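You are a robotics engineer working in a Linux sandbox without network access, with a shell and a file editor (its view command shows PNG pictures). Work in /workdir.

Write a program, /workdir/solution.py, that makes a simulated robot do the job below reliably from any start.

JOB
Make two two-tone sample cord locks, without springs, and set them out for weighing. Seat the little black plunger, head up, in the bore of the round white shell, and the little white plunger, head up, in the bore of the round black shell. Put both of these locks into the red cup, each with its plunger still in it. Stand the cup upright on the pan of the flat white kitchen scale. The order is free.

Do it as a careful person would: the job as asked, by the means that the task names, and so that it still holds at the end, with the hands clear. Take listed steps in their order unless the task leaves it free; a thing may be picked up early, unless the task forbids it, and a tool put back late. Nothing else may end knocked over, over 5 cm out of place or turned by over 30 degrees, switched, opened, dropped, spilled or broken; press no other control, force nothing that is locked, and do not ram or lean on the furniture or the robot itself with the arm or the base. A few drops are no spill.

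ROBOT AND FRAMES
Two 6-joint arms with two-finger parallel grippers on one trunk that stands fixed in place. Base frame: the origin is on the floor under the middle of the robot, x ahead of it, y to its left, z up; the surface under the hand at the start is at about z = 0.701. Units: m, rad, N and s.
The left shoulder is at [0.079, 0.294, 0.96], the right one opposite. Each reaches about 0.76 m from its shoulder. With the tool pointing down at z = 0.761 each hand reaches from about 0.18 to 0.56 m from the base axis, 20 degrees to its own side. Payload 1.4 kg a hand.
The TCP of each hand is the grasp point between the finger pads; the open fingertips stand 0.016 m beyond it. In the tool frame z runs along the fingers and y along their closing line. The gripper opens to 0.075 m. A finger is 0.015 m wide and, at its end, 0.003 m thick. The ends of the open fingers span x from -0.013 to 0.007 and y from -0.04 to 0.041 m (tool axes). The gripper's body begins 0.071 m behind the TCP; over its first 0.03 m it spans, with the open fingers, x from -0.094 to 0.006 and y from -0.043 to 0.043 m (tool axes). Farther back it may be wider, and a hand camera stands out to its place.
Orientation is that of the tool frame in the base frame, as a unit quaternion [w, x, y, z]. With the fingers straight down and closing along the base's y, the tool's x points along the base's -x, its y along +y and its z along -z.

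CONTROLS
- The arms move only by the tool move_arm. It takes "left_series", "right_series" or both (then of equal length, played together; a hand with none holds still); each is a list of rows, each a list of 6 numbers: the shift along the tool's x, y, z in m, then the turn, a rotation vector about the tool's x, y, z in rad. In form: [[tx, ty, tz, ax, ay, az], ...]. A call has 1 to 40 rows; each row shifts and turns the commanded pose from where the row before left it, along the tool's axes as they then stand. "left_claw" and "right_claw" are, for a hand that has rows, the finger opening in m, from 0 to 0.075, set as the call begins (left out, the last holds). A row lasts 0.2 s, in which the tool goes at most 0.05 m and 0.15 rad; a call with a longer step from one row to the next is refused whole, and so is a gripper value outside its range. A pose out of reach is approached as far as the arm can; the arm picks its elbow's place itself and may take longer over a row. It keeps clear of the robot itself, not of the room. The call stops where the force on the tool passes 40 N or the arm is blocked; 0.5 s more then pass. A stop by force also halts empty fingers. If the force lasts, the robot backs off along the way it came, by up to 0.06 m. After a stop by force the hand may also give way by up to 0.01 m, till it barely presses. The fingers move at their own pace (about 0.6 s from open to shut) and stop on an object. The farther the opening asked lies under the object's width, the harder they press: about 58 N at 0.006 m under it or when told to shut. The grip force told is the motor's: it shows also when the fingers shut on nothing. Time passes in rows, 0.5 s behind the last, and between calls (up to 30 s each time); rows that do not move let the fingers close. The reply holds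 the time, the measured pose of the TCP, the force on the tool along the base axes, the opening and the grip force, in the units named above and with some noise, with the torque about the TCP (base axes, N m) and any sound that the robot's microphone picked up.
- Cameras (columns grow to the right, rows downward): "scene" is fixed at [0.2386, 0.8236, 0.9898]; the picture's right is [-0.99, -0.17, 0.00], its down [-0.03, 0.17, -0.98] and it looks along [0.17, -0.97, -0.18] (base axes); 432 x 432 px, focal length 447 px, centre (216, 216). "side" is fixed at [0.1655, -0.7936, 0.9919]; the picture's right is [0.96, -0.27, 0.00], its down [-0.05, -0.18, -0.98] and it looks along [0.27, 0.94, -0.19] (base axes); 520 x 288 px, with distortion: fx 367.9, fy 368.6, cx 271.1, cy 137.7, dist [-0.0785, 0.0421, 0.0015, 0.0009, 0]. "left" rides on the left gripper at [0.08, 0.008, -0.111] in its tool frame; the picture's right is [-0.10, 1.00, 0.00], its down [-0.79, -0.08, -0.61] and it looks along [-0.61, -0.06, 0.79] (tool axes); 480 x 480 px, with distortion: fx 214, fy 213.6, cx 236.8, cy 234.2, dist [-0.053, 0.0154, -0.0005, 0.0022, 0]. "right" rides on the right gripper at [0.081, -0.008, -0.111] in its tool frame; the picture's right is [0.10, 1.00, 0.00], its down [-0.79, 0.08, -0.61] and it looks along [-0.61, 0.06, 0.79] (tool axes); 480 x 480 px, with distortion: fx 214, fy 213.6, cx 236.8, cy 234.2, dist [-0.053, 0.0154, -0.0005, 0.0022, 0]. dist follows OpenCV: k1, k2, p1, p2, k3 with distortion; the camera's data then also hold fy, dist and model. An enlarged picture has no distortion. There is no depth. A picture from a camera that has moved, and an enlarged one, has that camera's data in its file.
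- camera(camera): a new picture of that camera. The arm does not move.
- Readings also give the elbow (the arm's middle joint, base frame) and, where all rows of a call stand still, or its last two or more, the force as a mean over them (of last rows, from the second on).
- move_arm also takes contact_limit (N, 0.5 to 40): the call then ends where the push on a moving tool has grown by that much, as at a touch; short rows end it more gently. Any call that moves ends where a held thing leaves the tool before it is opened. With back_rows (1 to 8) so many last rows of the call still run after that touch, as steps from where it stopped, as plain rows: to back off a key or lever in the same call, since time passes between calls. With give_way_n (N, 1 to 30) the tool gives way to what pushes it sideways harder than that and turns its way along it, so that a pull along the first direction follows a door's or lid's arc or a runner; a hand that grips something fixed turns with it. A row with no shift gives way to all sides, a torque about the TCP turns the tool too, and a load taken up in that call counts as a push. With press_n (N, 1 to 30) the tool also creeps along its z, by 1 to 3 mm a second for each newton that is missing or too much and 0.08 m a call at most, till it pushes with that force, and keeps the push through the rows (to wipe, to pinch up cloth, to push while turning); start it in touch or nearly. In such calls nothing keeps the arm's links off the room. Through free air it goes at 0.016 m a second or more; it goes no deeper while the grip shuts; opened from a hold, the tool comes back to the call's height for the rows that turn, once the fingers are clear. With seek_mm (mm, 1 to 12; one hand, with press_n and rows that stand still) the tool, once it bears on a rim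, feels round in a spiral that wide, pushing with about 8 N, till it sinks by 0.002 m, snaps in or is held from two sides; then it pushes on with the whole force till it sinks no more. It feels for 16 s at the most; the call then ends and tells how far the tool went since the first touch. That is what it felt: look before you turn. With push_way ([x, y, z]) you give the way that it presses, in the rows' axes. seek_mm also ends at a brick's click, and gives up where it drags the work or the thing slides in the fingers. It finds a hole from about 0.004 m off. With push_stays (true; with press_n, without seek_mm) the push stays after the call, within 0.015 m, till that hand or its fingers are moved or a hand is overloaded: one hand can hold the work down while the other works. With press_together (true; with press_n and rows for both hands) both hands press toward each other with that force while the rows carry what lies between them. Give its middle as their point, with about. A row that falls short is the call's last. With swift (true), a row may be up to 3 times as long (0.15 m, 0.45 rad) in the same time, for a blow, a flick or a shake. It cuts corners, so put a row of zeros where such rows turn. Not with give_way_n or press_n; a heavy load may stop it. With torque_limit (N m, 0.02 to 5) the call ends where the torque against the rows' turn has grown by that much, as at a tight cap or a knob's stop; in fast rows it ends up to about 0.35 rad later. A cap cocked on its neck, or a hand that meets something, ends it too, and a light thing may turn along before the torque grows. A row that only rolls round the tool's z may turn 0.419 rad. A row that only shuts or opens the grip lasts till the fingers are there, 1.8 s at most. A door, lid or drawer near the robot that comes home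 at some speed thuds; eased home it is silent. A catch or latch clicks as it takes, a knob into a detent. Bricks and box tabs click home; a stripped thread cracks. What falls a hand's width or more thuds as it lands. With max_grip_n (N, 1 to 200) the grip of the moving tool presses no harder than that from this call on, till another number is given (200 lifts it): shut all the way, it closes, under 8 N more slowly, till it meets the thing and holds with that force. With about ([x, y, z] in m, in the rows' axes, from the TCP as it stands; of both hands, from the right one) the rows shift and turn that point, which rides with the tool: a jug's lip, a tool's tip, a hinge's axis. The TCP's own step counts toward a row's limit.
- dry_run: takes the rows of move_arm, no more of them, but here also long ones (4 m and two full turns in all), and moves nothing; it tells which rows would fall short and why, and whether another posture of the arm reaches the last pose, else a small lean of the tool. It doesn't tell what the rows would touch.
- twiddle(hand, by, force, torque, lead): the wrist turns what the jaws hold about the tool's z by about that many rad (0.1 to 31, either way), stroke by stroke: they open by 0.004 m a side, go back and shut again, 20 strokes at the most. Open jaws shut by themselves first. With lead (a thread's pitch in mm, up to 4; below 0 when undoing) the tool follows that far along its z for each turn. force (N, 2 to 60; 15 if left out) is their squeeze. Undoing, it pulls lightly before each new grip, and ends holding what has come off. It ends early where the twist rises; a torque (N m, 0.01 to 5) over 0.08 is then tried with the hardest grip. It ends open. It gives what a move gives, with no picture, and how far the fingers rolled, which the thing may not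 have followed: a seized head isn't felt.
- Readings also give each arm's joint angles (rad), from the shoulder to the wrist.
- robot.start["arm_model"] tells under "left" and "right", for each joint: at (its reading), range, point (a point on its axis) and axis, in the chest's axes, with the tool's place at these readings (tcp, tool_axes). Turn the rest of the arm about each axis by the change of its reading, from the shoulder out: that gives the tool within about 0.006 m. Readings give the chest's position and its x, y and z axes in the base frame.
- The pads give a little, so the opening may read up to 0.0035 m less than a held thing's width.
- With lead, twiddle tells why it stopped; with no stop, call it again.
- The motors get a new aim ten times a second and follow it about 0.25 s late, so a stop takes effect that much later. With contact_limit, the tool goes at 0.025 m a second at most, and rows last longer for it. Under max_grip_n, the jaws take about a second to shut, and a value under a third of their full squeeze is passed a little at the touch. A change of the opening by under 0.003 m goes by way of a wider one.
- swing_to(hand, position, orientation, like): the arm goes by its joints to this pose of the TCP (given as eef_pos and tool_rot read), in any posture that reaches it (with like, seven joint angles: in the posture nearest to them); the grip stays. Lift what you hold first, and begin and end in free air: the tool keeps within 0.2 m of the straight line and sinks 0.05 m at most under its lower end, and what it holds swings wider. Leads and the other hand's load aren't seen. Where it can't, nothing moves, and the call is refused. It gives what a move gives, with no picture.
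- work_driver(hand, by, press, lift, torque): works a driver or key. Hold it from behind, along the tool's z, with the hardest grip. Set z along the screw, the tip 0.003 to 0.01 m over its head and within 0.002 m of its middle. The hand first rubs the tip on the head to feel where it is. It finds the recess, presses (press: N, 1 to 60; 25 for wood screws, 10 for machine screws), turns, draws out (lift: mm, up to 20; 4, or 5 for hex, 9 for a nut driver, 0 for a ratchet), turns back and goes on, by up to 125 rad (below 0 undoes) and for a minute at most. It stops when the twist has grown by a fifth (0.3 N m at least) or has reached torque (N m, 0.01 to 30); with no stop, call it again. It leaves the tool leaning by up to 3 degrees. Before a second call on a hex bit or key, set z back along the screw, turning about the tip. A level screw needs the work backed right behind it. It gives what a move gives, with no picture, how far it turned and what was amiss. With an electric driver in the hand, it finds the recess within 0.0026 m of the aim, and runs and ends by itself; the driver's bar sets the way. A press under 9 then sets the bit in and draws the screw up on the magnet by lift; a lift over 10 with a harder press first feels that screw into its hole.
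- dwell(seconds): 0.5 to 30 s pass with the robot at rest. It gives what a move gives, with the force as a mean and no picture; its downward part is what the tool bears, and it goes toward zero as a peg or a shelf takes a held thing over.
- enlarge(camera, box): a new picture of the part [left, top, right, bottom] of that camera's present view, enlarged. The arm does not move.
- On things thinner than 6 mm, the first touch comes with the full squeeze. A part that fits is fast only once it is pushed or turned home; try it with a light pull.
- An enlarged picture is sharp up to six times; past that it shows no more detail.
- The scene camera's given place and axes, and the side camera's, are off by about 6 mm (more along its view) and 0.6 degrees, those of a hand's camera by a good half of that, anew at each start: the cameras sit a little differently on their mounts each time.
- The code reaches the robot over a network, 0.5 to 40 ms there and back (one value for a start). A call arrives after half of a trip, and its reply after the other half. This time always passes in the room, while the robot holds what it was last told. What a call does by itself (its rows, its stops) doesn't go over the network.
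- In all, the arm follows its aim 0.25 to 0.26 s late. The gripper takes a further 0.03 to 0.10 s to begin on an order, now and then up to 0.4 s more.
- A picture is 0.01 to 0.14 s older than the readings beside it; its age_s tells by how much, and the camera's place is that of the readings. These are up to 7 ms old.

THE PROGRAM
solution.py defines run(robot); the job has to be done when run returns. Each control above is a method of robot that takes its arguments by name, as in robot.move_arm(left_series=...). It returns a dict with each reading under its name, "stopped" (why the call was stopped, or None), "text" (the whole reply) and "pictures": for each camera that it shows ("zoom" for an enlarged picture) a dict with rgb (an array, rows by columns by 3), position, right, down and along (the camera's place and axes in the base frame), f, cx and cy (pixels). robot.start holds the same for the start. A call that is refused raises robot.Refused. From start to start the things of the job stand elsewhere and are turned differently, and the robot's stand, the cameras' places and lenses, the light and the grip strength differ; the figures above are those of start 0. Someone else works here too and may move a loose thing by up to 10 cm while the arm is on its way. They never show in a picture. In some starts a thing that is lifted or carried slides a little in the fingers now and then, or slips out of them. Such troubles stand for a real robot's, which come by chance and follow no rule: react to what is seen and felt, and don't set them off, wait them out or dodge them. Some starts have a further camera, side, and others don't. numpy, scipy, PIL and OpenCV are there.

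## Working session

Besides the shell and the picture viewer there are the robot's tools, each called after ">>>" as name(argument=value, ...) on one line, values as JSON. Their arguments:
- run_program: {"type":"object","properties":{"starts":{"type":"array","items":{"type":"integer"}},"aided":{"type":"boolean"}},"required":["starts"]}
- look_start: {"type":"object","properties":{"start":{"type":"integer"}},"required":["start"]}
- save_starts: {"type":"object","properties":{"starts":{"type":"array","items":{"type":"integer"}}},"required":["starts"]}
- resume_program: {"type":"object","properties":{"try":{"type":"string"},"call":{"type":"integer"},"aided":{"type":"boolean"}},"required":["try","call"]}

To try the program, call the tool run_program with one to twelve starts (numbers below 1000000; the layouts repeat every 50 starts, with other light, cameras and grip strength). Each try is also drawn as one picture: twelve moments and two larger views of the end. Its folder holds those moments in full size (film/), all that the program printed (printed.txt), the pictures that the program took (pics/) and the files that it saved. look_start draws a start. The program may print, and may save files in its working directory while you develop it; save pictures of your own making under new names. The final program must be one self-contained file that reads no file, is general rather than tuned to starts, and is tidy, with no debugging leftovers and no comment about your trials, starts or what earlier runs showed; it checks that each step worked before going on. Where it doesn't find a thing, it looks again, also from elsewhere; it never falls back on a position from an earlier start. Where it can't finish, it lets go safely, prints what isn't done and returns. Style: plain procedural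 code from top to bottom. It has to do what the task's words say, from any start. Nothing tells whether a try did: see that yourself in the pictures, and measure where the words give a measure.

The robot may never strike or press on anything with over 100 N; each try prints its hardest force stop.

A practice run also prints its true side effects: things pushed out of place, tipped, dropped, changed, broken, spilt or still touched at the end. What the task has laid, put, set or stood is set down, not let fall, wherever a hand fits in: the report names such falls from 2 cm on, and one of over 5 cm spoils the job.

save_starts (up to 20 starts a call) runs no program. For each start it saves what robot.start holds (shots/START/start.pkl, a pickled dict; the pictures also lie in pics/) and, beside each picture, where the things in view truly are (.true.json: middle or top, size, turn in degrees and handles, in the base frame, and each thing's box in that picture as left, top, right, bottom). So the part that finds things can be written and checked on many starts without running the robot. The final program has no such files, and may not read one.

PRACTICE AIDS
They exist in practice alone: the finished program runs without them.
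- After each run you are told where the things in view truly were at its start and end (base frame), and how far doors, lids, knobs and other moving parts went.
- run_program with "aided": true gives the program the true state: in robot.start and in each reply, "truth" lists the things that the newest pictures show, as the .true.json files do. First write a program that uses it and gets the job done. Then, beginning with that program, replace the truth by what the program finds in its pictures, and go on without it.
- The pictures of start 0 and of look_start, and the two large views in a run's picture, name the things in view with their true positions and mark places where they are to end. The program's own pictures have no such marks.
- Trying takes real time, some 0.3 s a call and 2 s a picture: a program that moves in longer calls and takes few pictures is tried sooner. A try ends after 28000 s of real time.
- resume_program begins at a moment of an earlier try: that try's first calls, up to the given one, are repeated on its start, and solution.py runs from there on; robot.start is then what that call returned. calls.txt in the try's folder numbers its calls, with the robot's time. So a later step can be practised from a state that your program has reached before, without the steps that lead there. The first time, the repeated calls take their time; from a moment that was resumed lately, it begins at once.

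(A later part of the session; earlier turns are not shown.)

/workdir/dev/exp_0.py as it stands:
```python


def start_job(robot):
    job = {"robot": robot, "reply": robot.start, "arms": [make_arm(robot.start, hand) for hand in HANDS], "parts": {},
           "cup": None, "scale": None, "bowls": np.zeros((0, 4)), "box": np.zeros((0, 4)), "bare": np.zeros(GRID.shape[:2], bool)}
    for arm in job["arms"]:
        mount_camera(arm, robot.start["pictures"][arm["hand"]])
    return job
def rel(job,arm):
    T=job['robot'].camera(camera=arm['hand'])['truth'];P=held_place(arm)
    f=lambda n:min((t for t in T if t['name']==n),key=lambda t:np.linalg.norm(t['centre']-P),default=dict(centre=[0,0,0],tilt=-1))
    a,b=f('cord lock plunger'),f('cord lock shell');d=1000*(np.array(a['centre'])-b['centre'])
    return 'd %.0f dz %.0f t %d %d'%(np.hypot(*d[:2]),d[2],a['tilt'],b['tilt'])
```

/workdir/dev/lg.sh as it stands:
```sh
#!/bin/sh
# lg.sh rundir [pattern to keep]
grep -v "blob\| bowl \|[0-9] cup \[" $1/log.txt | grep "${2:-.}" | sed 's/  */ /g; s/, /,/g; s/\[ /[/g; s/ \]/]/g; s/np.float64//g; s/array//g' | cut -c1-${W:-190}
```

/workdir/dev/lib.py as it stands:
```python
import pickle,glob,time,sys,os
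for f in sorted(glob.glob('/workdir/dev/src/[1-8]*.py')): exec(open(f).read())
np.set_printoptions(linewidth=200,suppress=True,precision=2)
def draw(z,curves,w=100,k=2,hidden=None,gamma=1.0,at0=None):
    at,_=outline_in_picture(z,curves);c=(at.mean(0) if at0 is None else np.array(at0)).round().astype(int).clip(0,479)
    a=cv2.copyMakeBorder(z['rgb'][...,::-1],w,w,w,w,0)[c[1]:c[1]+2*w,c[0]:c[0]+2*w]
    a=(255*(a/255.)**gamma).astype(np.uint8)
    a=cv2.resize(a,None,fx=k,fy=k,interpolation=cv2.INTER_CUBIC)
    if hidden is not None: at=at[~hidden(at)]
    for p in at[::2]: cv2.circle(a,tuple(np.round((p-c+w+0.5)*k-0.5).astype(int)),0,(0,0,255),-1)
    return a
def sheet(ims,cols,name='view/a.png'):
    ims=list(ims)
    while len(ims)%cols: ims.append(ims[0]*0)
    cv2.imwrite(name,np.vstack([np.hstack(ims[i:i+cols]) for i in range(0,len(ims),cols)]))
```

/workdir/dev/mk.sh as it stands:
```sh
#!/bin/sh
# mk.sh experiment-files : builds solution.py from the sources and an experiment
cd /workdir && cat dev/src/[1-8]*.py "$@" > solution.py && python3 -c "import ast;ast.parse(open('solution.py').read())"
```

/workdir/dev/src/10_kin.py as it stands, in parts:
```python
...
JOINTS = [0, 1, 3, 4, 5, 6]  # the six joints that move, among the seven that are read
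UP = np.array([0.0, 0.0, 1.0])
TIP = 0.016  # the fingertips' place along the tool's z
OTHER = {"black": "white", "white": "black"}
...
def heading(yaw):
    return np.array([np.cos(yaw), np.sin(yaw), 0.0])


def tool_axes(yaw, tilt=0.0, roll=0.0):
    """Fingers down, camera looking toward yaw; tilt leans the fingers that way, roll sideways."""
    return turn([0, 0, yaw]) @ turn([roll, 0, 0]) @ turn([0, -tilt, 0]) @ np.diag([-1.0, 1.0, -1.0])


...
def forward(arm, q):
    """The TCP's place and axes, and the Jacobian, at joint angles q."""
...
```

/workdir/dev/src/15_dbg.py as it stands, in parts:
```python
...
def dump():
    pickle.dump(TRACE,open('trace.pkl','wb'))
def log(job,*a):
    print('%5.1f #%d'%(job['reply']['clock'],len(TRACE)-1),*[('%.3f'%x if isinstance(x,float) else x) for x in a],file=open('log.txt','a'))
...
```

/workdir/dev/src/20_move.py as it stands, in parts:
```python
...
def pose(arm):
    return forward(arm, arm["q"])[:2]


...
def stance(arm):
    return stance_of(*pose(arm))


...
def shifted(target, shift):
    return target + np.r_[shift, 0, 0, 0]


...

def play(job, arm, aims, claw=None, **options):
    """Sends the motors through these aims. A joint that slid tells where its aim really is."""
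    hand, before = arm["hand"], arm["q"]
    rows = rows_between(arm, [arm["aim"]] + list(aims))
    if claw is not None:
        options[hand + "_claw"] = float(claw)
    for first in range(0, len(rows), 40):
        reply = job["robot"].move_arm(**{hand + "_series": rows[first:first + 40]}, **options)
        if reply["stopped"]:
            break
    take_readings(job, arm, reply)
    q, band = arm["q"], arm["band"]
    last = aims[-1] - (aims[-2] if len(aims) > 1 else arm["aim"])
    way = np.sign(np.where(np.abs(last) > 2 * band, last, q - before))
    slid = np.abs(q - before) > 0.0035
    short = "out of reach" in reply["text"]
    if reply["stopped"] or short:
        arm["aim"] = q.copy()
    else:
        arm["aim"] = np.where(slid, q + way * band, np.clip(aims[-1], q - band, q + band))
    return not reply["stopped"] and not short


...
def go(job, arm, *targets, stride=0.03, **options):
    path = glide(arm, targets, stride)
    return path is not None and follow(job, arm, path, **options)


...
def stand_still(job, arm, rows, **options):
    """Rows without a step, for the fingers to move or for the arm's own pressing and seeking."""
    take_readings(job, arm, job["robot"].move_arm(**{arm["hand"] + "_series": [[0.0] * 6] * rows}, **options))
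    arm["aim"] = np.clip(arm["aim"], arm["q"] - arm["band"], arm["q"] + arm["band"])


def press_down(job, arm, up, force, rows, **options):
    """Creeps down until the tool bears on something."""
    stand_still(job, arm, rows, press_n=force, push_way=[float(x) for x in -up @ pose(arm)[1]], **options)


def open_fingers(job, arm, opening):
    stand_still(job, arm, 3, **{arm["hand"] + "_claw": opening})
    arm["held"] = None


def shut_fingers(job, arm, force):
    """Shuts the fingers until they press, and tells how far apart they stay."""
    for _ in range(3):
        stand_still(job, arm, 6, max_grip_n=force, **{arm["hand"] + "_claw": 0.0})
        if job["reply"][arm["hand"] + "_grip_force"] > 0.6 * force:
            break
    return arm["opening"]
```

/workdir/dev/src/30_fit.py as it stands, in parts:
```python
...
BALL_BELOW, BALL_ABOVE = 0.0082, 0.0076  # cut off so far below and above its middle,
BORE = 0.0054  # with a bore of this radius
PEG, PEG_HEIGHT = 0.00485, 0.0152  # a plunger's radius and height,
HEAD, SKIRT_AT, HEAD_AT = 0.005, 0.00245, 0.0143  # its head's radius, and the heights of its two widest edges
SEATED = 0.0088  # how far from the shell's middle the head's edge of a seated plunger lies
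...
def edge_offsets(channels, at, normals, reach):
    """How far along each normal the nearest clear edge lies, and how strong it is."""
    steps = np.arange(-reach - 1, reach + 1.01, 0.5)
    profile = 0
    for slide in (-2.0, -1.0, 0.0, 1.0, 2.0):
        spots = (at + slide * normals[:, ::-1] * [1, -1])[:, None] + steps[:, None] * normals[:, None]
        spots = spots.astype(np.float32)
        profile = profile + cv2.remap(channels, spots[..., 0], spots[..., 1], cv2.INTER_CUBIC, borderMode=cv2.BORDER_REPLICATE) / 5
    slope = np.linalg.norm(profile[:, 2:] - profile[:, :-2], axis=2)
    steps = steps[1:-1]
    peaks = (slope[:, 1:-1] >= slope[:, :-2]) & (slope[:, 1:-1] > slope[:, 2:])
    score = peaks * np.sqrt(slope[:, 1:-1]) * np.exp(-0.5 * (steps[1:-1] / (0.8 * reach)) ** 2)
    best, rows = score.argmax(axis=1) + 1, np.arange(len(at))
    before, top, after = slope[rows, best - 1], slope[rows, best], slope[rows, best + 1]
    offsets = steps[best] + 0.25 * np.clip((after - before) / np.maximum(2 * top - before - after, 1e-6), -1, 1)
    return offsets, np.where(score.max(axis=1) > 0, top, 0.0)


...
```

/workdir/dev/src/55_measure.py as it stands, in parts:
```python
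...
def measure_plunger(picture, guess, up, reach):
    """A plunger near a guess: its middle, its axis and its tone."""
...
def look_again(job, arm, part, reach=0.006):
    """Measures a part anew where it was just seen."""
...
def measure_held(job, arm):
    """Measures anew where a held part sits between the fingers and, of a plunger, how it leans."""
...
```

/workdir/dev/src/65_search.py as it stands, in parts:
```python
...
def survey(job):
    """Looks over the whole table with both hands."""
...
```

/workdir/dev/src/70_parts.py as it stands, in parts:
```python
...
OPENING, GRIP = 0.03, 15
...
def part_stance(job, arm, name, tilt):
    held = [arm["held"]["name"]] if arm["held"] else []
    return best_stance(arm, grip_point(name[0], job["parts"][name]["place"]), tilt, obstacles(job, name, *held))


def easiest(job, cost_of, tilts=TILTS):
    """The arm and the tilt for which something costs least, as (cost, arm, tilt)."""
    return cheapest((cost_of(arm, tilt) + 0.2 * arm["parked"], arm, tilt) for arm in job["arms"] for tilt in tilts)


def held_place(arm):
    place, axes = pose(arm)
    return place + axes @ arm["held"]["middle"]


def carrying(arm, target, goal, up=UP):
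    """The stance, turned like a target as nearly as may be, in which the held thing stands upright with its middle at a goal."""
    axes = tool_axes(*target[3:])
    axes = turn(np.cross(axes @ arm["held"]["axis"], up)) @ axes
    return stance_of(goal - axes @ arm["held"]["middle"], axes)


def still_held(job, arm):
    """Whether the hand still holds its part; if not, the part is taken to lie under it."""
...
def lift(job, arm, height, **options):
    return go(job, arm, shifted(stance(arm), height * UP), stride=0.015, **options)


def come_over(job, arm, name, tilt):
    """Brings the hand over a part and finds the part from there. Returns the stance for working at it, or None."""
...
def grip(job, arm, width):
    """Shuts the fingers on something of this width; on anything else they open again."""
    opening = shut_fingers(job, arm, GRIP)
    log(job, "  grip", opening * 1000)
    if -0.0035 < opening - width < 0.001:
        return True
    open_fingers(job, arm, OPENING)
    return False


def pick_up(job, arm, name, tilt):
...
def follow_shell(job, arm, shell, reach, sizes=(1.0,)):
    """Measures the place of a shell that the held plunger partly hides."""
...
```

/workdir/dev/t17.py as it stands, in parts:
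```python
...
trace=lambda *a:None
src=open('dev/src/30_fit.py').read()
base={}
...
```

```bash
cd /workdir
python3 - <<'E'
import re
p='dev/src/30_fit.py';s=open(p).read()
s=s.replace("    steps = steps[1:-1]\n","    slope *= ((profile[:, 1:-1, 0] + 5) / (profile[..., 0].mean(axis=1, keepdims=True) + 5)) ** 2.5  # dark things look shrunk\n    steps = steps[1:-1]\n")
open(p,'w').write(s)
p='dev/src/10_kin.py';s=open(p).read()
s=s.replace("UP = np.array","STIFFNESS = np.array([80.0, 80.0, 80.0, 10.0, 10.0, 10.0])  # of the joints' motors, N m / rad\nUP = np.array")
open(p,'w').write(s)
p='dev/src/20_move.py';s=open(p).read()
s=s.replace('''def play(job, arm, aims, claw=None, **options):
    """Sends the motors through these aims. A joint that slid tells where its aim really is."""''','''def play(job, arm, aims, claw=None, free=True, **options):
    """Sends the motors through these aims. In free air, a joint that slid tells where its aim really is."""''')
s=s.replace('''    else:
        arm["aim"] = np.where(slid, q + way * band, np.clip(aims[-1], q - band, q + band))
''','''    elif free:
        arm["aim"] = np.where(slid, q + way * band, np.clip(aims[-1], q - band, q + band))
    else:
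        arm["aim"] = aims[-1]
''')
s=s.replace('''    arm["aim"] = np.clip(arm["aim"], arm["q"] - arm["band"], arm["q"] + arm["band"])


def press_down''','''

def bear_down(job, arm, up, force):
    """Leans straight down on what the tool touches, which the soft wrist would not do by itself."""
    lean = forward(arm, arm["q"])[2][:3].T @ (-force * up) / STIFFNESS
    lean += np.clip(lean, -arm["band"], arm["band"])
    play(job, arm, [arm["q"] + share * lean for share in (0.2, 0.4, 0.6, 0.8, 1.0, 1.0, 1.0)], free=False)


def let_off(job, arm):
    """Takes the push off what the tool touches."""
    play(job, arm, [(arm["aim"] + arm["q"]) / 2, arm["q"]], free=False)


def press_down''')
s=s.replace('''push_way=[float(x) for x in -up @ pose(arm)[1]], **options)
''','''push_way=[float(x) for x in -up @ pose(arm)[1]], **options)
    arm["aim"] = np.clip(arm["aim"], arm["q"] - arm["band"], arm["q"] + arm["band"])
''')
open(p,'w').write(s)
p='dev/src/70_parts.py';s=open(p).read()
s=s.replace('''    opening = shut_fingers(job, arm, GRIP)
    log(job, "  grip", opening * 1000)''','''    before = stance(arm)  # DBG
    opening = shut_fingers(job, arm, GRIP)
    log(job, "  grip", opening * 1000, 1000 * (stance(arm) - before)[:3] @ tool_axes(before[3]))''')
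open(p,'w').write(s)
E
cat > dev/exp_d.py <<'E'
def relv(job,arm,yaw):
    T=job['robot'].camera(camera=arm['hand'])['truth'];P=held_place(arm) if arm['held'] else stance(arm)[:3]
    f=lambda n:min((t for t in T if t['name']==n),key=lambda t:np.linalg.norm(t['centre']-P),default=dict(centre=[0,0,0],tilt=-1))
    a,b=f('cord lock plunger'),f('cord lock shell');d=1000*(np.array(a['centre'])-b['centre'])@tool_axes(yaw)
    return 'T[%.0f %.0f %.0f] t %d %d sh%s'%(*d,a['tilt'],b['tilt'],np.round(1000*np.array(b['centre'][:2])).astype(int))
def heard(job): return [l for l in job['reply']['text'].split('\n') if 'heard' in l]
def trial(job,arm,shell,target,variant):
    over = lambda gap: shell["place"] + (BALL_ABOVE + gap + PEG_HEIGHT / 2) * shell["up"]
    at = lambda gap: carrying(arm, target, over(gap), shell["up"])
    go(job, arm, at(0.012), stride=0.015)
    if not (still_held(job, arm) and measure_held(job, arm) and look_again(job, arm, shell,0.012)): return False
    for step in range(6):
        go(job, arm, *[at(0.011)] * (step > 0), at(0.002), stride=0.005)
        if not (still_held(job, arm) and follow_shell(job, arm, shell, 0.005)): return False
        miss = (held_place(arm)-over(0.0)) @ tool_axes(target[3])
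        if np.linalg.norm(miss[:2]) < 0.0013 + 0.0002 * step: break
    a=relv(job,arm,target[3])
    here=stance(arm);depth=miss[2]*-1+0.011
    if variant==0: way=[shifted(here,-depth*shell['up'])]
    else: way=[shifted(here,-depth*k/10*shell['up']+0.0015*min(1,max(0,k-2)/3)*(k<10)*heading(target[3]+k*np.pi/2)) for k in range(1,11)]
    go(job,arm,*way,stride=0.0025 if variant==0 else 0.01,free=False)
    got=(held_place(arm)-over(0.0)) @ tool_axes(target[3])
    log(job,'TRIAL',variant,step,(1000*miss).round(1),a,'->',(1000*got).round(1),relv(job,arm,target[3]),np.round(job['reply'][arm['hand']+'_contact_force']),heard(job))
    let_off(job,arm)
    return got[2]>0.005
def run(robot):
    job=start_job(robot);job['filled']={};job['cup_raised']=0.0
    try:
        survey(job)
        for tone in OTHER:
            shell, plunger = ("shell", tone), ("plunger", OTHER[tone])
            if shell not in job['parts'] or plunger not in job['parts']: continue
            costs = lambda arm, tilt: [part_stance(job, arm, name, tilt)[0] for name in (shell, plunger)]
            cost, arm, tilt = easiest(job, lambda arm, tilt: np.dot(costs(arm, tilt), [1.0, 0.5]) + 15 * tilt ** 2,(-0.2,-0.1,0,0.1,0.2,0.3))
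            log(job,'SEAT',tone,cost,arm['hand'],tilt)
            if cost==np.inf or not any(pick_up(job, arm, plunger, tilt) for _ in range(2)): continue
            target = come_over(job, arm, shell, tilt)
            if target is None: continue
            for k in range(7):
                ok=trial(job,arm,job['parts'][shell],target,k%2)
                if not arm['held']: break
                if k>=4 and ok: break
                lift(job,arm,0.022)
            open_fingers(job,arm,OPENING);lift(job,arm,0.02);lock=job['parts'][shell]
            look_again(job,arm,lock,0.01)
            log(job,'RELEASED',lock['head'],relv(job,arm,target[3]))
            for force in (5,8,12,16,22):
                if lock['head'] is None or lock['head']<0.0105: break
                top=lock['place']+(lock['head']+0.001)*lock['up']
                go(job,arm,np.r_[top+0.012*UP,target[3:]],np.r_[top+0.002*UP,target[3:]],stride=0.005,claw=0.003)
                go(job,arm,np.r_[top-0.002*UP,target[3:]],stride=0.002,free=False)
                a=1000*(stance(arm)[:3]-top)@tool_axes(target[3])
                bear_down(job,arm,UP,force)
                log(job,'BEAR',force,a.round(1),(1000*(stance(arm)[:3]-top)@tool_axes(target[3])).round(1),np.round(job['reply'][arm['hand']+'_contact_force']@tool_axes(target[3])),heard(job),relv(job,arm,target[3]))
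                let_off(job,arm);lift(job,arm,0.012);go(job,arm,np.r_[top+0.012*UP,target[3:]],claw=OPENING)
                look_again(job,arm,lock,0.01)
                log(job,'AFTER',lock['head'],relv(job,arm,target[3]))
            job['parts'].pop(plunger)
    finally: dump()
E
dev/mk.sh dev/exp_0.py dev/exp_d.py
```

```text
(no output)
```

>>> run_program(starts=[0,3,5,6], aided=true)

```text
start 0: the program ran to its end; ended at 164 s after 213 calls; force stops 0; side effects: none; picture: runs/030_start0/film.png
truly, at the start (base frame, m): cord lock plunger middle [0.312, -0.017, 0.709], turned -18.0 degrees; shell bore top [0.344, 0.056, 0.702], turned -69.0 degrees; cord lock plunger middle [0.287, -0.134, 0.709], turned 135.0 degrees; shell bore top [0.244, 0.106, 0.702], turned -97.0 degrees; cord lock shell middle [0.244, 0.106, 0.709], turned -97.0 degrees; red cup for rejects middle [0.46, 0.14, 0.734], turned -90.0 degrees; cord lock shell middle [0.344, 0.056, 0.709], turned -69.0 degrees; kitchen scale pan top [0.658, 0.11, 0.719], turned -90.0 degrees; cord lock middle [0.458, 0.279, 0.718], turned 20.0 degrees; cord lock middle [0.473, 0.259, 0.718], turned -3.0 degrees; captive push button middle [0.459, 0.301, 0.724], slid to -0.0 (shut 0.0, open 0.003); cord lock middle [0.491, 0.259, 0.718], turned -14.0 degrees; cord lock middle [0.459, 0.301, 0.717], turned -157.0 degrees; captive push button middle [0.493, 0.266, 0.716], slid to -0.0 (shut 0.0, open 0.003); cord lock middle [0.489, 0.298, 0.718], turned 122.0 degrees; cord lock middle [0.463, 0.326, 0.718], turned 151.0 degrees
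truly, at the end (base frame, m): cord lock plunger middle [0.347, 0.051, 0.711], turned -4.0 degrees; shell bore top [0.347, 0.051, 0.702], turned -77.0 degrees; cord lock plunger middle [0.241, 0.101, 0.711], turned 165.0 degrees; shell bore top [0.241, 0.101, 0.702], turned -94.0 degrees; cord lock shell middle [0.241, 0.101, 0.709], turned -94.0 degrees; red cup for rejects middle [0.46, 0.14, 0.734], turned -90.0 degrees; cord lock shell middle [0.347, 0.051, 0.709], turned -77.0 degrees; kitchen scale pan top [0.658, 0.11, 0.719], turned -90.0 degrees; small spring middle [0.388, 0.025, 0.703], turned -76.0 degrees; small spring middle [0.406, 0.086, 0.703], turned -84.0 degrees; small spring middle [0.402, 0.094, 0.703], turned -145.0 degrees; small spring middle [0.406, 0.01, 0.703], turned 176.0 degrees; small spring middle [0.418, 0.075, 0.703], turned 104.0 degrees; small spring middle [0.421, 0.067, 0.703], turned 34.0 degrees; small spring middle [0.429, 0.078, 0.703], turned -148.0 degrees; small spring middle [0.468, 0.088, 0.703], turned 123.0 degrees
truly, parts that move: captive push button slides from 0 (shut) to 3 (open) mm: -0 at the start, -0 to -0 on the way, -0 at the end; kitchen scale tare button slides from 0 (shut) to 2 (open) mm: -0 at the start, -0 to -0 on the way, -0 at the end

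start 3: the program ran to its end; ended at 158 s after 222 calls; force stops 0; side effects: none; picture: runs/030_start3/film.png
truly, at the start (base frame, m): cord lock plunger middle [0.282, 0.036, 0.709], turned -89.0 degrees; shell bore top [0.288, 0.262, 0.702], turned 109.0 degrees; cord lock plunger middle [0.269, -0.068, 0.709], turned -19.0 degrees; shell bore top [0.399, 0.109, 0.702], turned 107.0 degrees; cord lock shell middle [0.399, 0.109, 0.709], turned 107.0 degrees; red cup for rejects middle [0.51, 0.19, 0.734], turned -90.0 degrees; cord lock shell middle [0.288, 0.262, 0.709], turned 109.0 degrees; kitchen scale pan top [0.708, 0.16, 0.719], turned -90.0 degrees; cord lock middle [0.508, 0.329, 0.718], turned 20.0 degrees; cord lock middle [0.509, 0.35, 0.717], turned -157.0 degrees; cord lock middle [0.523, 0.309, 0.718], turned -3.0 degrees; cord lock middle [0.513, 0.376, 0.718], turned 151.0 degrees; cord lock middle [0.541, 0.309, 0.718], turned -14.0 degrees; cord lock middle [0.532, 0.374, 0.718], turned 180.0 degrees; cord lock middle [0.539, 0.348, 0.718], turned 122.0 degrees; cord lock middle [0.527, 0.398, 0.718], turned -66.0 degrees
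truly, at the end (base frame, m): cord lock plunger middle [0.298, 0.271, 0.71], turned 134.0 degrees; shell bore top [0.314, 0.26, 0.702], turned 113.0 degrees; cord lock plunger middle [0.406, 0.105, 0.711], turned 45.0 degrees; shell bore top [0.406, 0.105, 0.702], turned 109.0 degrees; cord lock shell middle [0.406, 0.105, 0.709], turned 109.0 degrees; red cup for rejects middle [0.51, 0.19, 0.734], turned -90.0 degrees; cord lock shell middle [0.314, 0.26, 0.709], turned 113.0 degrees; kitchen scale pan top [0.708, 0.16, 0.719], turned -90.0 degrees; cord lock middle [0.508, 0.329, 0.718], turned 20.0 degrees; cord lock middle [0.523, 0.309, 0.718], turned -3.0 degrees; cord lock middle [0.509, 0.35, 0.717], turned -157.0 degrees; cord lock middle [0.513, 0.376, 0.718], turned 151.0 degrees; cord lock middle [0.541, 0.309, 0.718], turned -14.0 degrees; cord lock middle [0.539, 0.348, 0.718], turned 122.0 degrees; cord lock middle [0.532, 0.374, 0.718], turned 180.0 degrees; cord lock middle [0.527, 0.398, 0.718], turned -66.0 degrees
truly, parts that move: captive push button slides from 0 (shut) to 3 (open) mm: -0 at the start, -0 to -0 on the way, -0 at the end; kitchen scale tare button slides from 0 (shut) to 2 (open) mm: -0 at the start, -0 to -0 on the way, -0 at the end

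start 5: the program ran to its end; ended at 163 s after 224 calls; force stops 0; side effects: none; picture: runs/030_start5/film.png
truly, at the start (base frame, m): cord lock plunger middle [0.394, -0.016, 0.709], turned 123.0 degrees; shell bore top [0.289, 0.236, 0.702], turned -1.0 degrees; cord lock plunger middle [0.283, -0.115, 0.709], turned -14.0 degrees; shell bore top [0.269, 0.084, 0.702], turned 10.0 degrees; cord lock shell middle [0.269, 0.084, 0.709], turned 10.0 degrees; red cup for rejects middle [0.428, 0.148, 0.734], turned 95.0 degrees; cord lock shell middle [0.289, 0.236, 0.709], turned -1.0 degrees; kitchen scale pan top [0.658, 0.11, 0.719], turned -90.0 degrees; captive push button middle [0.459, 0.3, 0.724], slid to -0.0 (shut 0.0, open 0.003); cord lock middle [0.458, 0.279, 0.718], turned 20.0 degrees; cord lock middle [0.459, 0.3, 0.717], turned -157.0 degrees; cord lock middle [0.463, 0.326, 0.718], turned 151.0 degrees; cord lock middle [0.473, 0.259, 0.718], turned -3.0 degrees; captive push button middle [0.472, 0.267, 0.716], slid to -0.0 (shut 0.0, open 0.003); cord lock middle [0.477, 0.348, 0.718], turned -66.0 degrees; cord lock middle [0.482, 0.324, 0.718], turned 180.0 degrees
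truly, at the end (base frame, m): cord lock plunger middle [0.278, 0.239, 0.709], turned -168.0 degrees; shell bore top [0.293, 0.235, 0.702], turned -2.0 degrees; cord lock plunger middle [0.265, 0.075, 0.711], turned 6.0 degrees; shell bore top [0.265, 0.075, 0.702], turned 16.0 degrees; cord lock shell middle [0.265, 0.075, 0.709], turned 16.0 degrees; red cup for rejects middle [0.428, 0.148, 0.734], turned 95.0 degrees; cord lock shell middle [0.293, 0.235, 0.709], turned -2.0 degrees; kitchen scale pan top [0.658, 0.11, 0.719], turned -90.0 degrees; cord lock middle [0.458, 0.279, 0.718], turned 20.0 degrees; captive push button middle [0.459, 0.3, 0.724], slid to -0.0 (shut 0.0, open 0.003); cord lock middle [0.459, 0.3, 0.717], turned -157.0 degrees; cord lock middle [0.473, 0.259, 0.718], turned -3.0 degrees; captive push button middle [0.472, 0.267, 0.716], slid to -0.0 (shut 0.0, open 0.003); cord lock middle [0.463, 0.326, 0.718], turned 151.0 degrees; cord lock middle [0.491, 0.259, 0.718], turned -14.0 degrees; cord lock middle [0.489, 0.298, 0.718], turned 122.0 degrees
truly, parts that move: captive push button slides from 0 (shut) to 3 (open) mm: -0 at the start, -0 to -0 on the way, -0 at the end; kitchen scale tare button slides from 0 (shut) to 2 (open) mm: -0 at the start, -0 to -0 on the way, -0 at the end

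start 6: the program ran to its end; ended at 112 s after 123 calls; force stops 1, the hardest at 40 N; side effects: none; picture: runs/030_start6/film.png
truly, at the start (base frame, m): cord lock plunger middle [0.272, -0.01, 0.709], turned 53.0 degrees; shell bore top [0.353, 0.225, 0.702], turned 18.0 degrees; cord lock plunger middle [0.445, -0.139, 0.709], turned 155.0 degrees; shell bore top [0.411, 0.072, 0.702], turned -118.0 degrees; cord lock shell middle [0.411, 0.072, 0.709], turned -118.0 degrees; red cup for rejects middle [0.515, 0.093, 0.734], turned -168.0 degrees; cord lock shell middle [0.353, 0.225, 0.709], turned 18.0 degrees; kitchen scale pan top [0.708, 0.06, 0.719], turned -90.0 degrees; captive push button middle [0.509, 0.251, 0.724], slid to -0.0 (shut 0.0, open 0.003); cord lock middle [0.508, 0.229, 0.718], turned 20.0 degrees; cord lock middle [0.509, 0.251, 0.717], turned -157.0 degrees; cord lock middle [0.513, 0.276, 0.718], turned 151.0 degrees; cord lock middle [0.523, 0.209, 0.718], turned -3.0 degrees; cord lock middle [0.527, 0.298, 0.718], turned -66.0 degrees; cord lock middle [0.532, 0.274, 0.718], turned 180.0 degrees; cord lock middle [0.539, 0.248, 0.718], turned 122.0 degrees
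truly, at the end (base frame, m): cord lock plunger middle [0.35, 0.224, 0.711], turned 96.0 degrees; shell bore top [0.351, 0.225, 0.702], turned 20.0 degrees; cord lock plunger middle [0.445, -0.139, 0.709], turned 155.0 degrees; shell bore top [0.411, 0.072, 0.702], turned -118.0 degrees; cord lock shell middle [0.411, 0.072, 0.709], turned -118.0 degrees; red cup for rejects middle [0.515, 0.093, 0.734], turned -168.0 degrees; cord lock shell middle [0.351, 0.225, 0.709], turned 20.0 degrees; kitchen scale pan top [0.708, 0.06, 0.719], turned -90.0 degrees; cord lock middle [0.508, 0.229, 0.718], turned 20.0 degrees; captive push button middle [0.509, 0.251, 0.724], slid to -0.0 (shut 0.0, open 0.003); cord lock middle [0.509, 0.251, 0.717], turned -157.0 degrees; cord lock middle [0.513, 0.276, 0.718], turned 151.0 degrees; cord lock middle [0.523, 0.209, 0.718], turned -3.0 degrees; cord lock middle [0.532, 0.274, 0.718], turned 180.0 degrees; cord lock middle [0.539, 0.248, 0.718], turned 122.0 degrees; cord lock middle [0.527, 0.298, 0.718], turned -66.0 degrees
truly, parts that move: captive push button slides from 0 (shut) to 3 (open) mm: -0 at the start, -0 to -0 on the way, -0 at the end; kitchen scale tare button slides from 0 (shut) to 2 (open) mm: -0 at the start, -0 to -0 on the way, -0 at the end
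```

```bash
cd /workdir; for d in $(ls -d runs/030_*); do echo $d; dev/lg.sh $d "SEAT\|TRIAL\|grip\|RELEASED\|BEAR\|AFTER\|LOST\|STOP"|cut -d' ' -f3-; done
```

```text
runs/030_start0
#6 SEAT black 0.771 right 0.100
#12 grip 8.400 [-4.18 -0.14 -2.22]
#20 TRIAL 0 3 [0.6 0.2 -2.7] T[3 -0 -21] t 3 0 sh[244 106] -> [12.8 0.8 10.7] T[8 -0 -7] t 5 52 sh[241 99] [-1. -2. 9.] []
#23 TRIAL 1 0 [-1.1 -0.6 -3.5] T[1 -0 -21] t 3 0 sh[244 106] -> [-1. -0.6 10.6] T[-1 0 -8] t 2 1 sh[243 104] [-0. 0. 2.] []
#27 TRIAL 0 1 [-0.7 0.8 -3.] T[1 0 -21] t 2 0 sh[242 104] -> [2. 2.7 8.8] T[-1 0 -9] t 2 2 sh[240 100] [-1. -2. 4.] []
#31 TRIAL 1 1 [1.3 -0. -2.1] T[3 -0 -20] t 2 0 sh[238 97] -> [8.5 -0.8 10.2] T[9 -1 -6] t 4 59 sh[238 95] [1. 2. 8.] []
#35 TRIAL 0 1 [-1. -0.9 -3.6] T[0 -1 -20] t 2 0 sh[241 104] -> [0.6 -1.1 11.1] T[-1 0 -6] t 3 1 sh[241 101] [-1. -4. 6.] []
#36 RELEASED 0.013 T[0 0 -7] t 0 0 sh[241 101]
#36 BEAR 5 [4.8 -0.9 7.2] [6. -0.9 8.3] [2. -1. -11.] [] T[1 -0 -1] t 7 3 sh[241 101]
#37 AFTER 0.008 T[0 0 -2] t 0 0 sh[241 101]
#37 SEAT white 0.303 left 0
grip 8.500 [-0.56 -0.82 -1.71]
TRIAL 1 2 [-0.5 1.1 -2.5] T[-0 1 -19] t 2 0 sh[345 55] -> [0.1 -0.4 10.1] T[1 -1 -6] t 2 0 sh[345 55] [1. -1. 3.] []
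TRIAL 0 0 [-1.2 -0. -2.9] T[0 0 -20] t 2 0 sh[342 57] -> [-1.2 -2. 10.5] T[0 0 -6] t 2 0 sh[342 57] [0. 2. 2.] []
TRIAL 1 0 [0. 0.4 -1.5] T[1 1 -18] t 2 0 sh[339 59] -> [-1.2 -1. 10.6] T[1 1 -6] t 2 0 sh[340 58] [-5. 6. 3.] []
TRIAL 1 0 [-0. -0.4 -1.7] T[1 0 -18] t 2 0 sh[348 51] -> [-1.3 -2.2 9.4] T[-1 -1 -7] t 2 0 sh[348 51] [2. -0. 1.] []
RELEASED 0.011 T[0 0 -2] t 0 0 sh[348 51]
BEAR 5 [2.5 0.3 6.2] [3.4 0.1 6.9] [-1. 0. -11.] [] T[0 0 -2] t 2 1 sh[348 51]
AFTER 0.010 T[0 0 -2] t 0 0 sh[347 51]
runs/030_start3
#18 SEAT black 0.239 left 0.100
#21 grip 8.500 [-0.23 0.1 -0.16]
#34 TRIAL 1 3 [-0.5 0.6 -0.6] T[1 0 -18] t 1 0 sh[399 109] -> [0.1 -0.2 9.3] T[1 -1 -9] t 1 1 sh[398 110] [1. 1. 3.] []
#38 TRIAL 0 1 [-1.4 -0.1 -2.9] T[1 0 -19] t 1 0 sh[396 110] -> [1.7 0.2 4.6] T[4 0 -12] t 0 4 sh[396 111] [-4. 3. 5.] []
#56 TRIAL 0 0 [0.3 1. -2.1] T[3 1 -20] t 1 0 sh[402 108] -> [1. 0.9 5.8] T[4 0 -12] t 1 2 sh[402 108] [-7. 3. 6.] []
#57 RELEASED 0.019 T[-1 -0 -11] t 50 0 sh[402 107]
#57 BEAR 5 [-1.2 0.2 1.6] [-0.5 -1.9 4.9] [1. 0. -5.] [] T[-2 -1 -9] t 52 6 sh[403 107]
#58 AFTER 0.012 T[0 0 -7] t 0 0 sh[403 107]
#58 BEAR 8 [-0.3 0.6 1.] [0. -0.2 5.5] [-0. 0. -10.] ['heard: snap'] T[0 0 -3] t 1 1 sh[404 106]
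#59 AFTER 0.008 T[0 0 -2] t 0 0 sh[406 105]
#59 SEAT white 0.000 left 0
grip 8.500 [-1.97 0.19 0.54]
TRIAL 0 1 [-1.1 -0.4 -1.8] T[1 -0 -20] t 1 0 sh[288 262] -> [-0.7 -0.2 9.1] T[1 -0 -10] t 1 1 sh[288 262] [-2. 0. 14.] []
TRIAL 1 1 [0.6 -0.6 -1.9] T[3 -1 -20] t 1 0 sh[286 262] -> [10.3 -0.6 12.1] T[21 1 -5] t 1 10 sh[294 260] [-1. -0. 3.] []
TRIAL 0 3 [-1.6 -0.1 -3.3] T[1 1 -22] t 1 0 sh[295 259] -> [11.3 0.1 18.8] T[24 -2 1] t 2 56 sh[306 260] [-1. -1. 1.] []
TRIAL 1 0 [0.5 0.5 -0.4] T[2 2 -19] t 1 50 sh[305 259] -> [4. -0.1 10.7] T[13 -0 -10] t 1 5 sh[313 260] [-0. -0. 4.] []
TRIAL 0 1 [0.6 -0.8 -2.2] T[4 -1 -19] t 1 0 sh[314 260] -> [5.1 -0.3 6.1] T[5 0 -11] t 0 19 sh[311 260] [-2. 0. 9.] []
RELEASED None T[18 8 -1] t 134 0 sh[314 260]
runs/030_start5
#21 SEAT black 0.478 right 0.100
#26 grip 8.600 [0.38 0.28 -0.17]
#33 TRIAL 0 2 [-0.1 -0.8 -2.3] T[3 -1 -19] t 2 0 sh[269 84] -> [-0.6 -0.4 9.9] T[0 0 -7] t 3 1 sh[268 82] [-2. -3. 7.] []
#36 TRIAL 1 0 [0.4 0.3 -2.3] T[3 -1 -20] t 2 0 sh[267 81] -> [1.2 -0.7 10.8] T[-1 0 -7] t 2 0 sh[266 77] [-2. -2. 3.] []
#39 TRIAL 0 0 [-0.1 0.2 -2.8] T[2 -0 -21] t 2 0 sh[266 77] -> [0.8 0.4 6.3] T[2 -0 -12] t 2 5 sh[266 76] [-2. -2. 3.] []
#42 TRIAL 1 0 [0.8 0.7 -0.7] T[3 1 -19] t 2 0 sh[267 77] -> [-0.7 0.2 9.1] T[1 -0 -9] t 2 5 sh[266 77] [-2. -1. 2.] []
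#45 TRIAL 0 0 [0.4 0.1 -2.8] T[4 0 -21] t 1 0 sh[266 76] -> [-0.2 0.2 6.4] T[1 -0 -11] t 1 7 sh[265 75] [-2. -2. 3.] []
#46 RELEASED 0.012 T[0 0 -7] t 0 0 sh[266 76]
#46 BEAR 5 [1.7 0.6 0.4] [7. 0.5 6.] [-1. -0. -5.] ['heard: snap'] T[0 0 -2] t 5 4 sh[265 75]
#47 AFTER 0.008 T[0 0 -2] t 0 0 sh[265 75]
#47 SEAT white 1.090 left 0.100
grip 8.600 [-1.16 0.36 0.68]
TRIAL 0 5 [0.9 0.4 -0.6] T[2 0 -18] t 1 0 sh[289 236] -> [7.6 0.4 9.] T[4 1 -9] t 2 34 sh[284 237] [-3. 0. 12.] []
TRIAL 1 3 [0. 1.3 -1.6] T[2 2 -20] t 1 0 sh[289 236] -> [7.9 0.4 9.3] T[7 -0 -9] t 1 37 sh[287 237] [2. -2. 8.] []
STOP None ["left hand out of reach,approached as far as the arm can: row 1 (row 1: the arm would meet the robot's body; short by 0.005 m and 0.017 rad)"]
STOP None ["left hand out of reach,approached as far as the arm can: row 1 (row 1: the arm would meet the robot's body; short by 0.006 m and 0.017 rad)"]
STOP None ["left hand out of reach,approached as far as the arm can: row 1 (row 1: the arm would meet the robot's body; short by 0.006 m and 0.017 rad)"]
STOP None ["left hand out of reach,approached as far as the arm can: row 1 (row 1: the arm would meet the robot's body; short by 0.007 m and 0.017 rad)"]
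STOP None ["left hand out of reach,approached as far as the arm can: row 1 (row 1: the arm would meet the robot's body; short by 0.006 m and 0.017 rad)"]
STOP None ["left hand out of reach,approached as far as the arm can: row 1 (row 1: the arm would meet the robot's body; short by 0.005 m and 0.017 rad)"]
TRIAL 0 5 [-1.7 -1.7 -4.2] T[2 -2 -21] t 5 50 sh[285 237] -> [-1.7 -1.7 -4.2] T[2 -2 -21] t 5 50 sh[285 237] [3. 0. -2.] []
STOP None ["left hand out of reach,approached as far as the arm can: row 2 (row 2: the arm would meet the robot's body; short by 0.008 m and 0.0 rad)"]
STOP None ["left hand out of reach,approached as far as the arm can: row 1 (row 1: the arm would meet the robot's body; short by 0.004 m and 0.017 rad)"]
STOP None ["left hand out of reach,approached as far as the arm can: row 6 (row 6: the arm would meet the robot's body; short by 0.004 m and 0.0 rad)"]
TRIAL 1 2 [-0.3 -0.2 -2.7] T[3 0 -20] t 4 50 sh[285 237] -> [3.6 1.9 8.1] T[8 2 -10] t 3 42 sh[286 237] [1. -1. 1.] []
TRIAL 0 3 [1.2 -0.1 -1.3] T[4 1 -20] t 3 50 sh[285 237] -> [2.8 -0.2 12.2] T[13 0 -8] t 3 0 sh[292 235] [-0. -0. 3.] []
RELEASED None T[16 -1 0] t 0 0 sh[293 235]
runs/030_start6
#12 SEAT black 3.918 right 0.300
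#12 STOP stopped in row 15 (right hand): the force on the tool passed its limit at 40 N (the readings are from after the stop); the commanded pose is now the measured one []
#13 SEAT white 0.209 left 0
#18 grip 9.000 [-1.53 -1.55 -1.57]
#29 RELEASED 0.023 T[1 -1 -11] t 51 0 sh[353 225]
#29 BEAR 5 [-0. -0.5 2.1] [1.6 -0.9 8.3] [0. -0. -2.] [] T[1 -1 -9] t 48 6 sh[352 225]
#30 AFTER 0.012 T[0 0 -2] t 0 0 sh[353 225]
#30 BEAR 8 [-3.2 -0.3 0.5] [-4.4 -0.3 6.5] [-1. 0. -4.] [] T[1 -0 -2] t 3 1 sh[353 225]
#31 AFTER 0.012 T[0 0 -2] t 0 0 sh[352 225]
#31 BEAR 12 [-2.2 1.6 0.4] [-5.1 1.4 7.2] [2. 0. -6.] [] T[0 0 -2] t 2 1 sh[352 225]
#32 AFTER 0.012 T[1 -0 -2] t 0 0 sh[352 225]
BEAR 16 [-0.4 0.3 1.5] [-0.4 0.7 7.7] [1. 0. -13.] [] T[1 -0 -2] t 3 1 sh[352 225]
AFTER 0.011 T[0 0 -2] t 0 0 sh[351 225]
BEAR 22 [3.1 0.7 2.6] [2.3 0.1 8.1] [-0. -1. -19.] [] T[0 0 -2] t 3 1 sh[351 225]
AFTER 0.012 T[1 -1 -2] t 0 0 sh[351 225]
```

```bash
cd /workdir
cat > dev/t18.py <<'E'
exec(open('/workdir/dev/lib.py').read())
DD={s:pickle.load(open(f'runs/029_start{s}/data.pkl','rb')) for s in (0,3,5,6,8,9)}
trace=lambda *a:None
A={}
for s,D in DD.items():
    G={}
    for r in D['pics']:
        p=r['picture'];part=r['part']
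        m=(measure_shell if part['kind']=='shell' else measure_plunger)(p,part['place'],part['up'],0.004)
        G.setdefault((part['kind'],part['tone']),[]).append(np.r_[1000*m['place']@tool_axes(r['stance'][3]),1000*r['stance'][2],57*m['up']@tool_axes(r['stance'][3])])
    for k,v in G.items():
        v=np.array(v);A.setdefault(k[0],[]).append(np.c_[v[:,:4]-v[0,:4],v[:,4:6]])
        if k[0]=='shell': A.setdefault('up',[]).append((v[:4,4:6].mean(0),np.array(G.get(('plunger',OTHER[k[1]]),v))[:4,4:6].mean(0)))
for k in('shell','plunger'):
    print(k);print(np.c_[np.mean(A[k],0),np.std(A[k],0)])
E
python3 dev/t18.py; for d in runs/030_start[035]; do dev/lg.sh $d "  held\| held " | awk 'NR<4 || NR%4==0' | cut -c1-100; done
```

```text
shell
[[  0.     0.     0.     0.     2.34   0.53   0.     0.     0.     0.     3.36   1.86]
 [ -0.02  -0.03   0.31  -8.34   2.41   0.53   1.89   1.83   0.47   2.96   3.41   1.88]
 [ -0.06  -0.68   0.21 -14.43   2.33   0.5    1.6    1.99   0.59   2.66   3.23   1.76]
 [  0.41   0.51  -0.24  -9.91   2.24   0.38   1.9    1.7    0.53   1.93   3.35   1.63]
 [  1.28  -0.51   0.55 -30.6    2.16   0.37   2.26   2.08   1.27   3.77   3.21   1.92]
 [  1.21  -0.67   1.07 -36.56   2.2    0.45   2.26   2.2    1.48   2.95   3.24   1.77]]
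plunger
[[  0.     0.     0.     0.     3.49   0.26   0.     0.     0.     0.     2.92   0.9 ]
 [  0.18   0.78   0.29  -5.99   3.5    0.32   1.49   2.01   0.6    4.05   2.97   0.91]
 [ -0.22   0.8    0.32 -12.75   3.86   0.3    1.58   1.87   0.8    3.28   2.88   0.96]
 [ -0.3    1.34  -0.09  -9.14   3.69   0.36   1.15   1.1    0.71   2.21   3.     1.  ]]
 36.4 #13 held [4.39 -0. 19.43] [5.08 -0.14 19.46 3.57] 0.629
 40.2 #15 held [5.08 -0.14 19.46] [5.24 -0.08 19.28 -1.71] 0.657
 50.8 #21 held [5.24 -0.08 19.28] [5.25 -0.11 19.25 0.55] 0.671
 57.3 #24 held [5.25 -0.11 19.25] [5.37 -0.06 19.08 -0.63] 0.680
111.6 #45 held [-0.39 0.06 17.95] [-0.32 0.07 17.84 0.05] 0.803
142.7 #63 held [-0.2 0.05 17.64] [-0.17 0.04 17.57 -0.21] 0.778
 34.2 #22 held [1.51 0. 18.65] [1.62 -0.21 18.51 1.35] 0.841
 37.6 #24 held [1.62 -0.21 18.51] [1.49 -0.19 18.64 -0.73] 0.849
 43.3 #29 held [1.49 -0.19 18.64] [1.53 -0.18 18.65 0.81] 0.791
 54.4 #35 held [1.53 -0.18 18.65] [1.52 -0.19 18.65 0.06] 0.802
 79.3 #54 held [1.65 -0.18 18.42] [1.58 -0.18 18.47 -0.65] 0.842
132.8 #73 held [0.31 -0.23 16.97] [0.22 -0.25 17.07 -0.43] 0.766
 40.6 #27 held [0.88 -0. 18.17] [1.24 0.51 18.43 2.11] 0.741
 44.0 #29 held [1.24 0.51 18.43] [1.14 0.49 18.54 -0.59] 0.769
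 52.6 #34 held [1.14 0.49 18.54] [1.12 0.46 18.65 0.68] 0.803
 59.1 #37 held [1.12 0.46 18.65] [1.05 0.41 18.76 -0.07] 0.799
111.0 #53 held [0.16 -0.16 18.43] [0.12 -0.16 18.51 0.14] 0.842
152.4 #80 held [-0.03 -0.19 18.74] [-0.08 -0.19 18.83 0.18] 0.809
```

```bash
cd /workdir; python3 - <<'E'
p='dev/src/30_fit.py';s=open(p).read()
s=s.replace("PEG, PEG_HEIGHT = 0.00485, 0.0152","PEG, PEG_HEIGHT = 0.00477, 0.0152").replace("HEAD, SKIRT_AT, HEAD_AT = 0.005, 0.00245, 0.0143","HEAD, SKIRT_AT, HEAD_AT = 0.00492, 0.0026, 0.0141")
open(p,'w').write(s)
E
cat > dev/t19.py <<'E'
exec(open('/workdir/dev/lib.py').read())
DD={s:pickle.load(open(f'runs/029_start{s}/data.pkl','rb')) for s in (0,3,5,6,8,9)}
trace=lambda *a:None
F={}
for s,D in DD.items():
    for r in D['pics']:
        p=r['picture'];part=r['part']
        if part['kind']!='plunger': continue
        m=measure_plunger(p,part['place'],part['up'],0.004)
        F.setdefault(part['tone'],[]).append([1000*(np.linalg.norm(m['place']-p['eye'])-np.linalg.norm(part['place']-p['eye'])),57*(m['up']@tool_axes(r['stance'][3]))[0],100*m['share']])
print({k:np.mean(v,0) for k,v in F.items()})
E
python3 dev/t19.py; python3 - <<'E'
import pickle,cv2,numpy as np
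ims=[]
for s,idx in ((6,(29,30,31)),(0,(36,37,-2)),(3,(57,58,59)),(5,(46,47,-4))):
    T=pickle.load(open(f'/workdir/runs/030_start{s}/trace.pkl','rb'))
    for i in idx:
        t=T[i];at=t['at'];c=at.mean(0).round().astype(int);w=100;S=260
        im=cv2.copyMakeBorder(t['picture']['rgb'][...,::-1],w,w,w,w,0)[c[1]:c[1]+2*w,c[0]:c[0]+2*w]
        k=S/(2*w);im=cv2.resize((255*(im/255.)**0.7).astype(np.uint8),(S,S),interpolation=cv2.INTER_CUBIC)
        for p in at[::2]: cv2.circle(im,tuple(np.round((p-c+w+0.5)*k-0.5).astype(int)),1,(0,0,255),-1)
        cv2.putText(im,f"{s}:{i} {t['kind']}",(3,14),0,0.45,(0,120,0),1);ims.append(im)
cv2.imwrite('/workdir/view/a.png',np.vstack([np.hstack(ims[:6]),np.hstack(ims[6:])]))
E
```

```text
{'white': array([-2.66,  3.1 , 83.84]), 'black': array([-5.57,  2.62, 83.05])}
```

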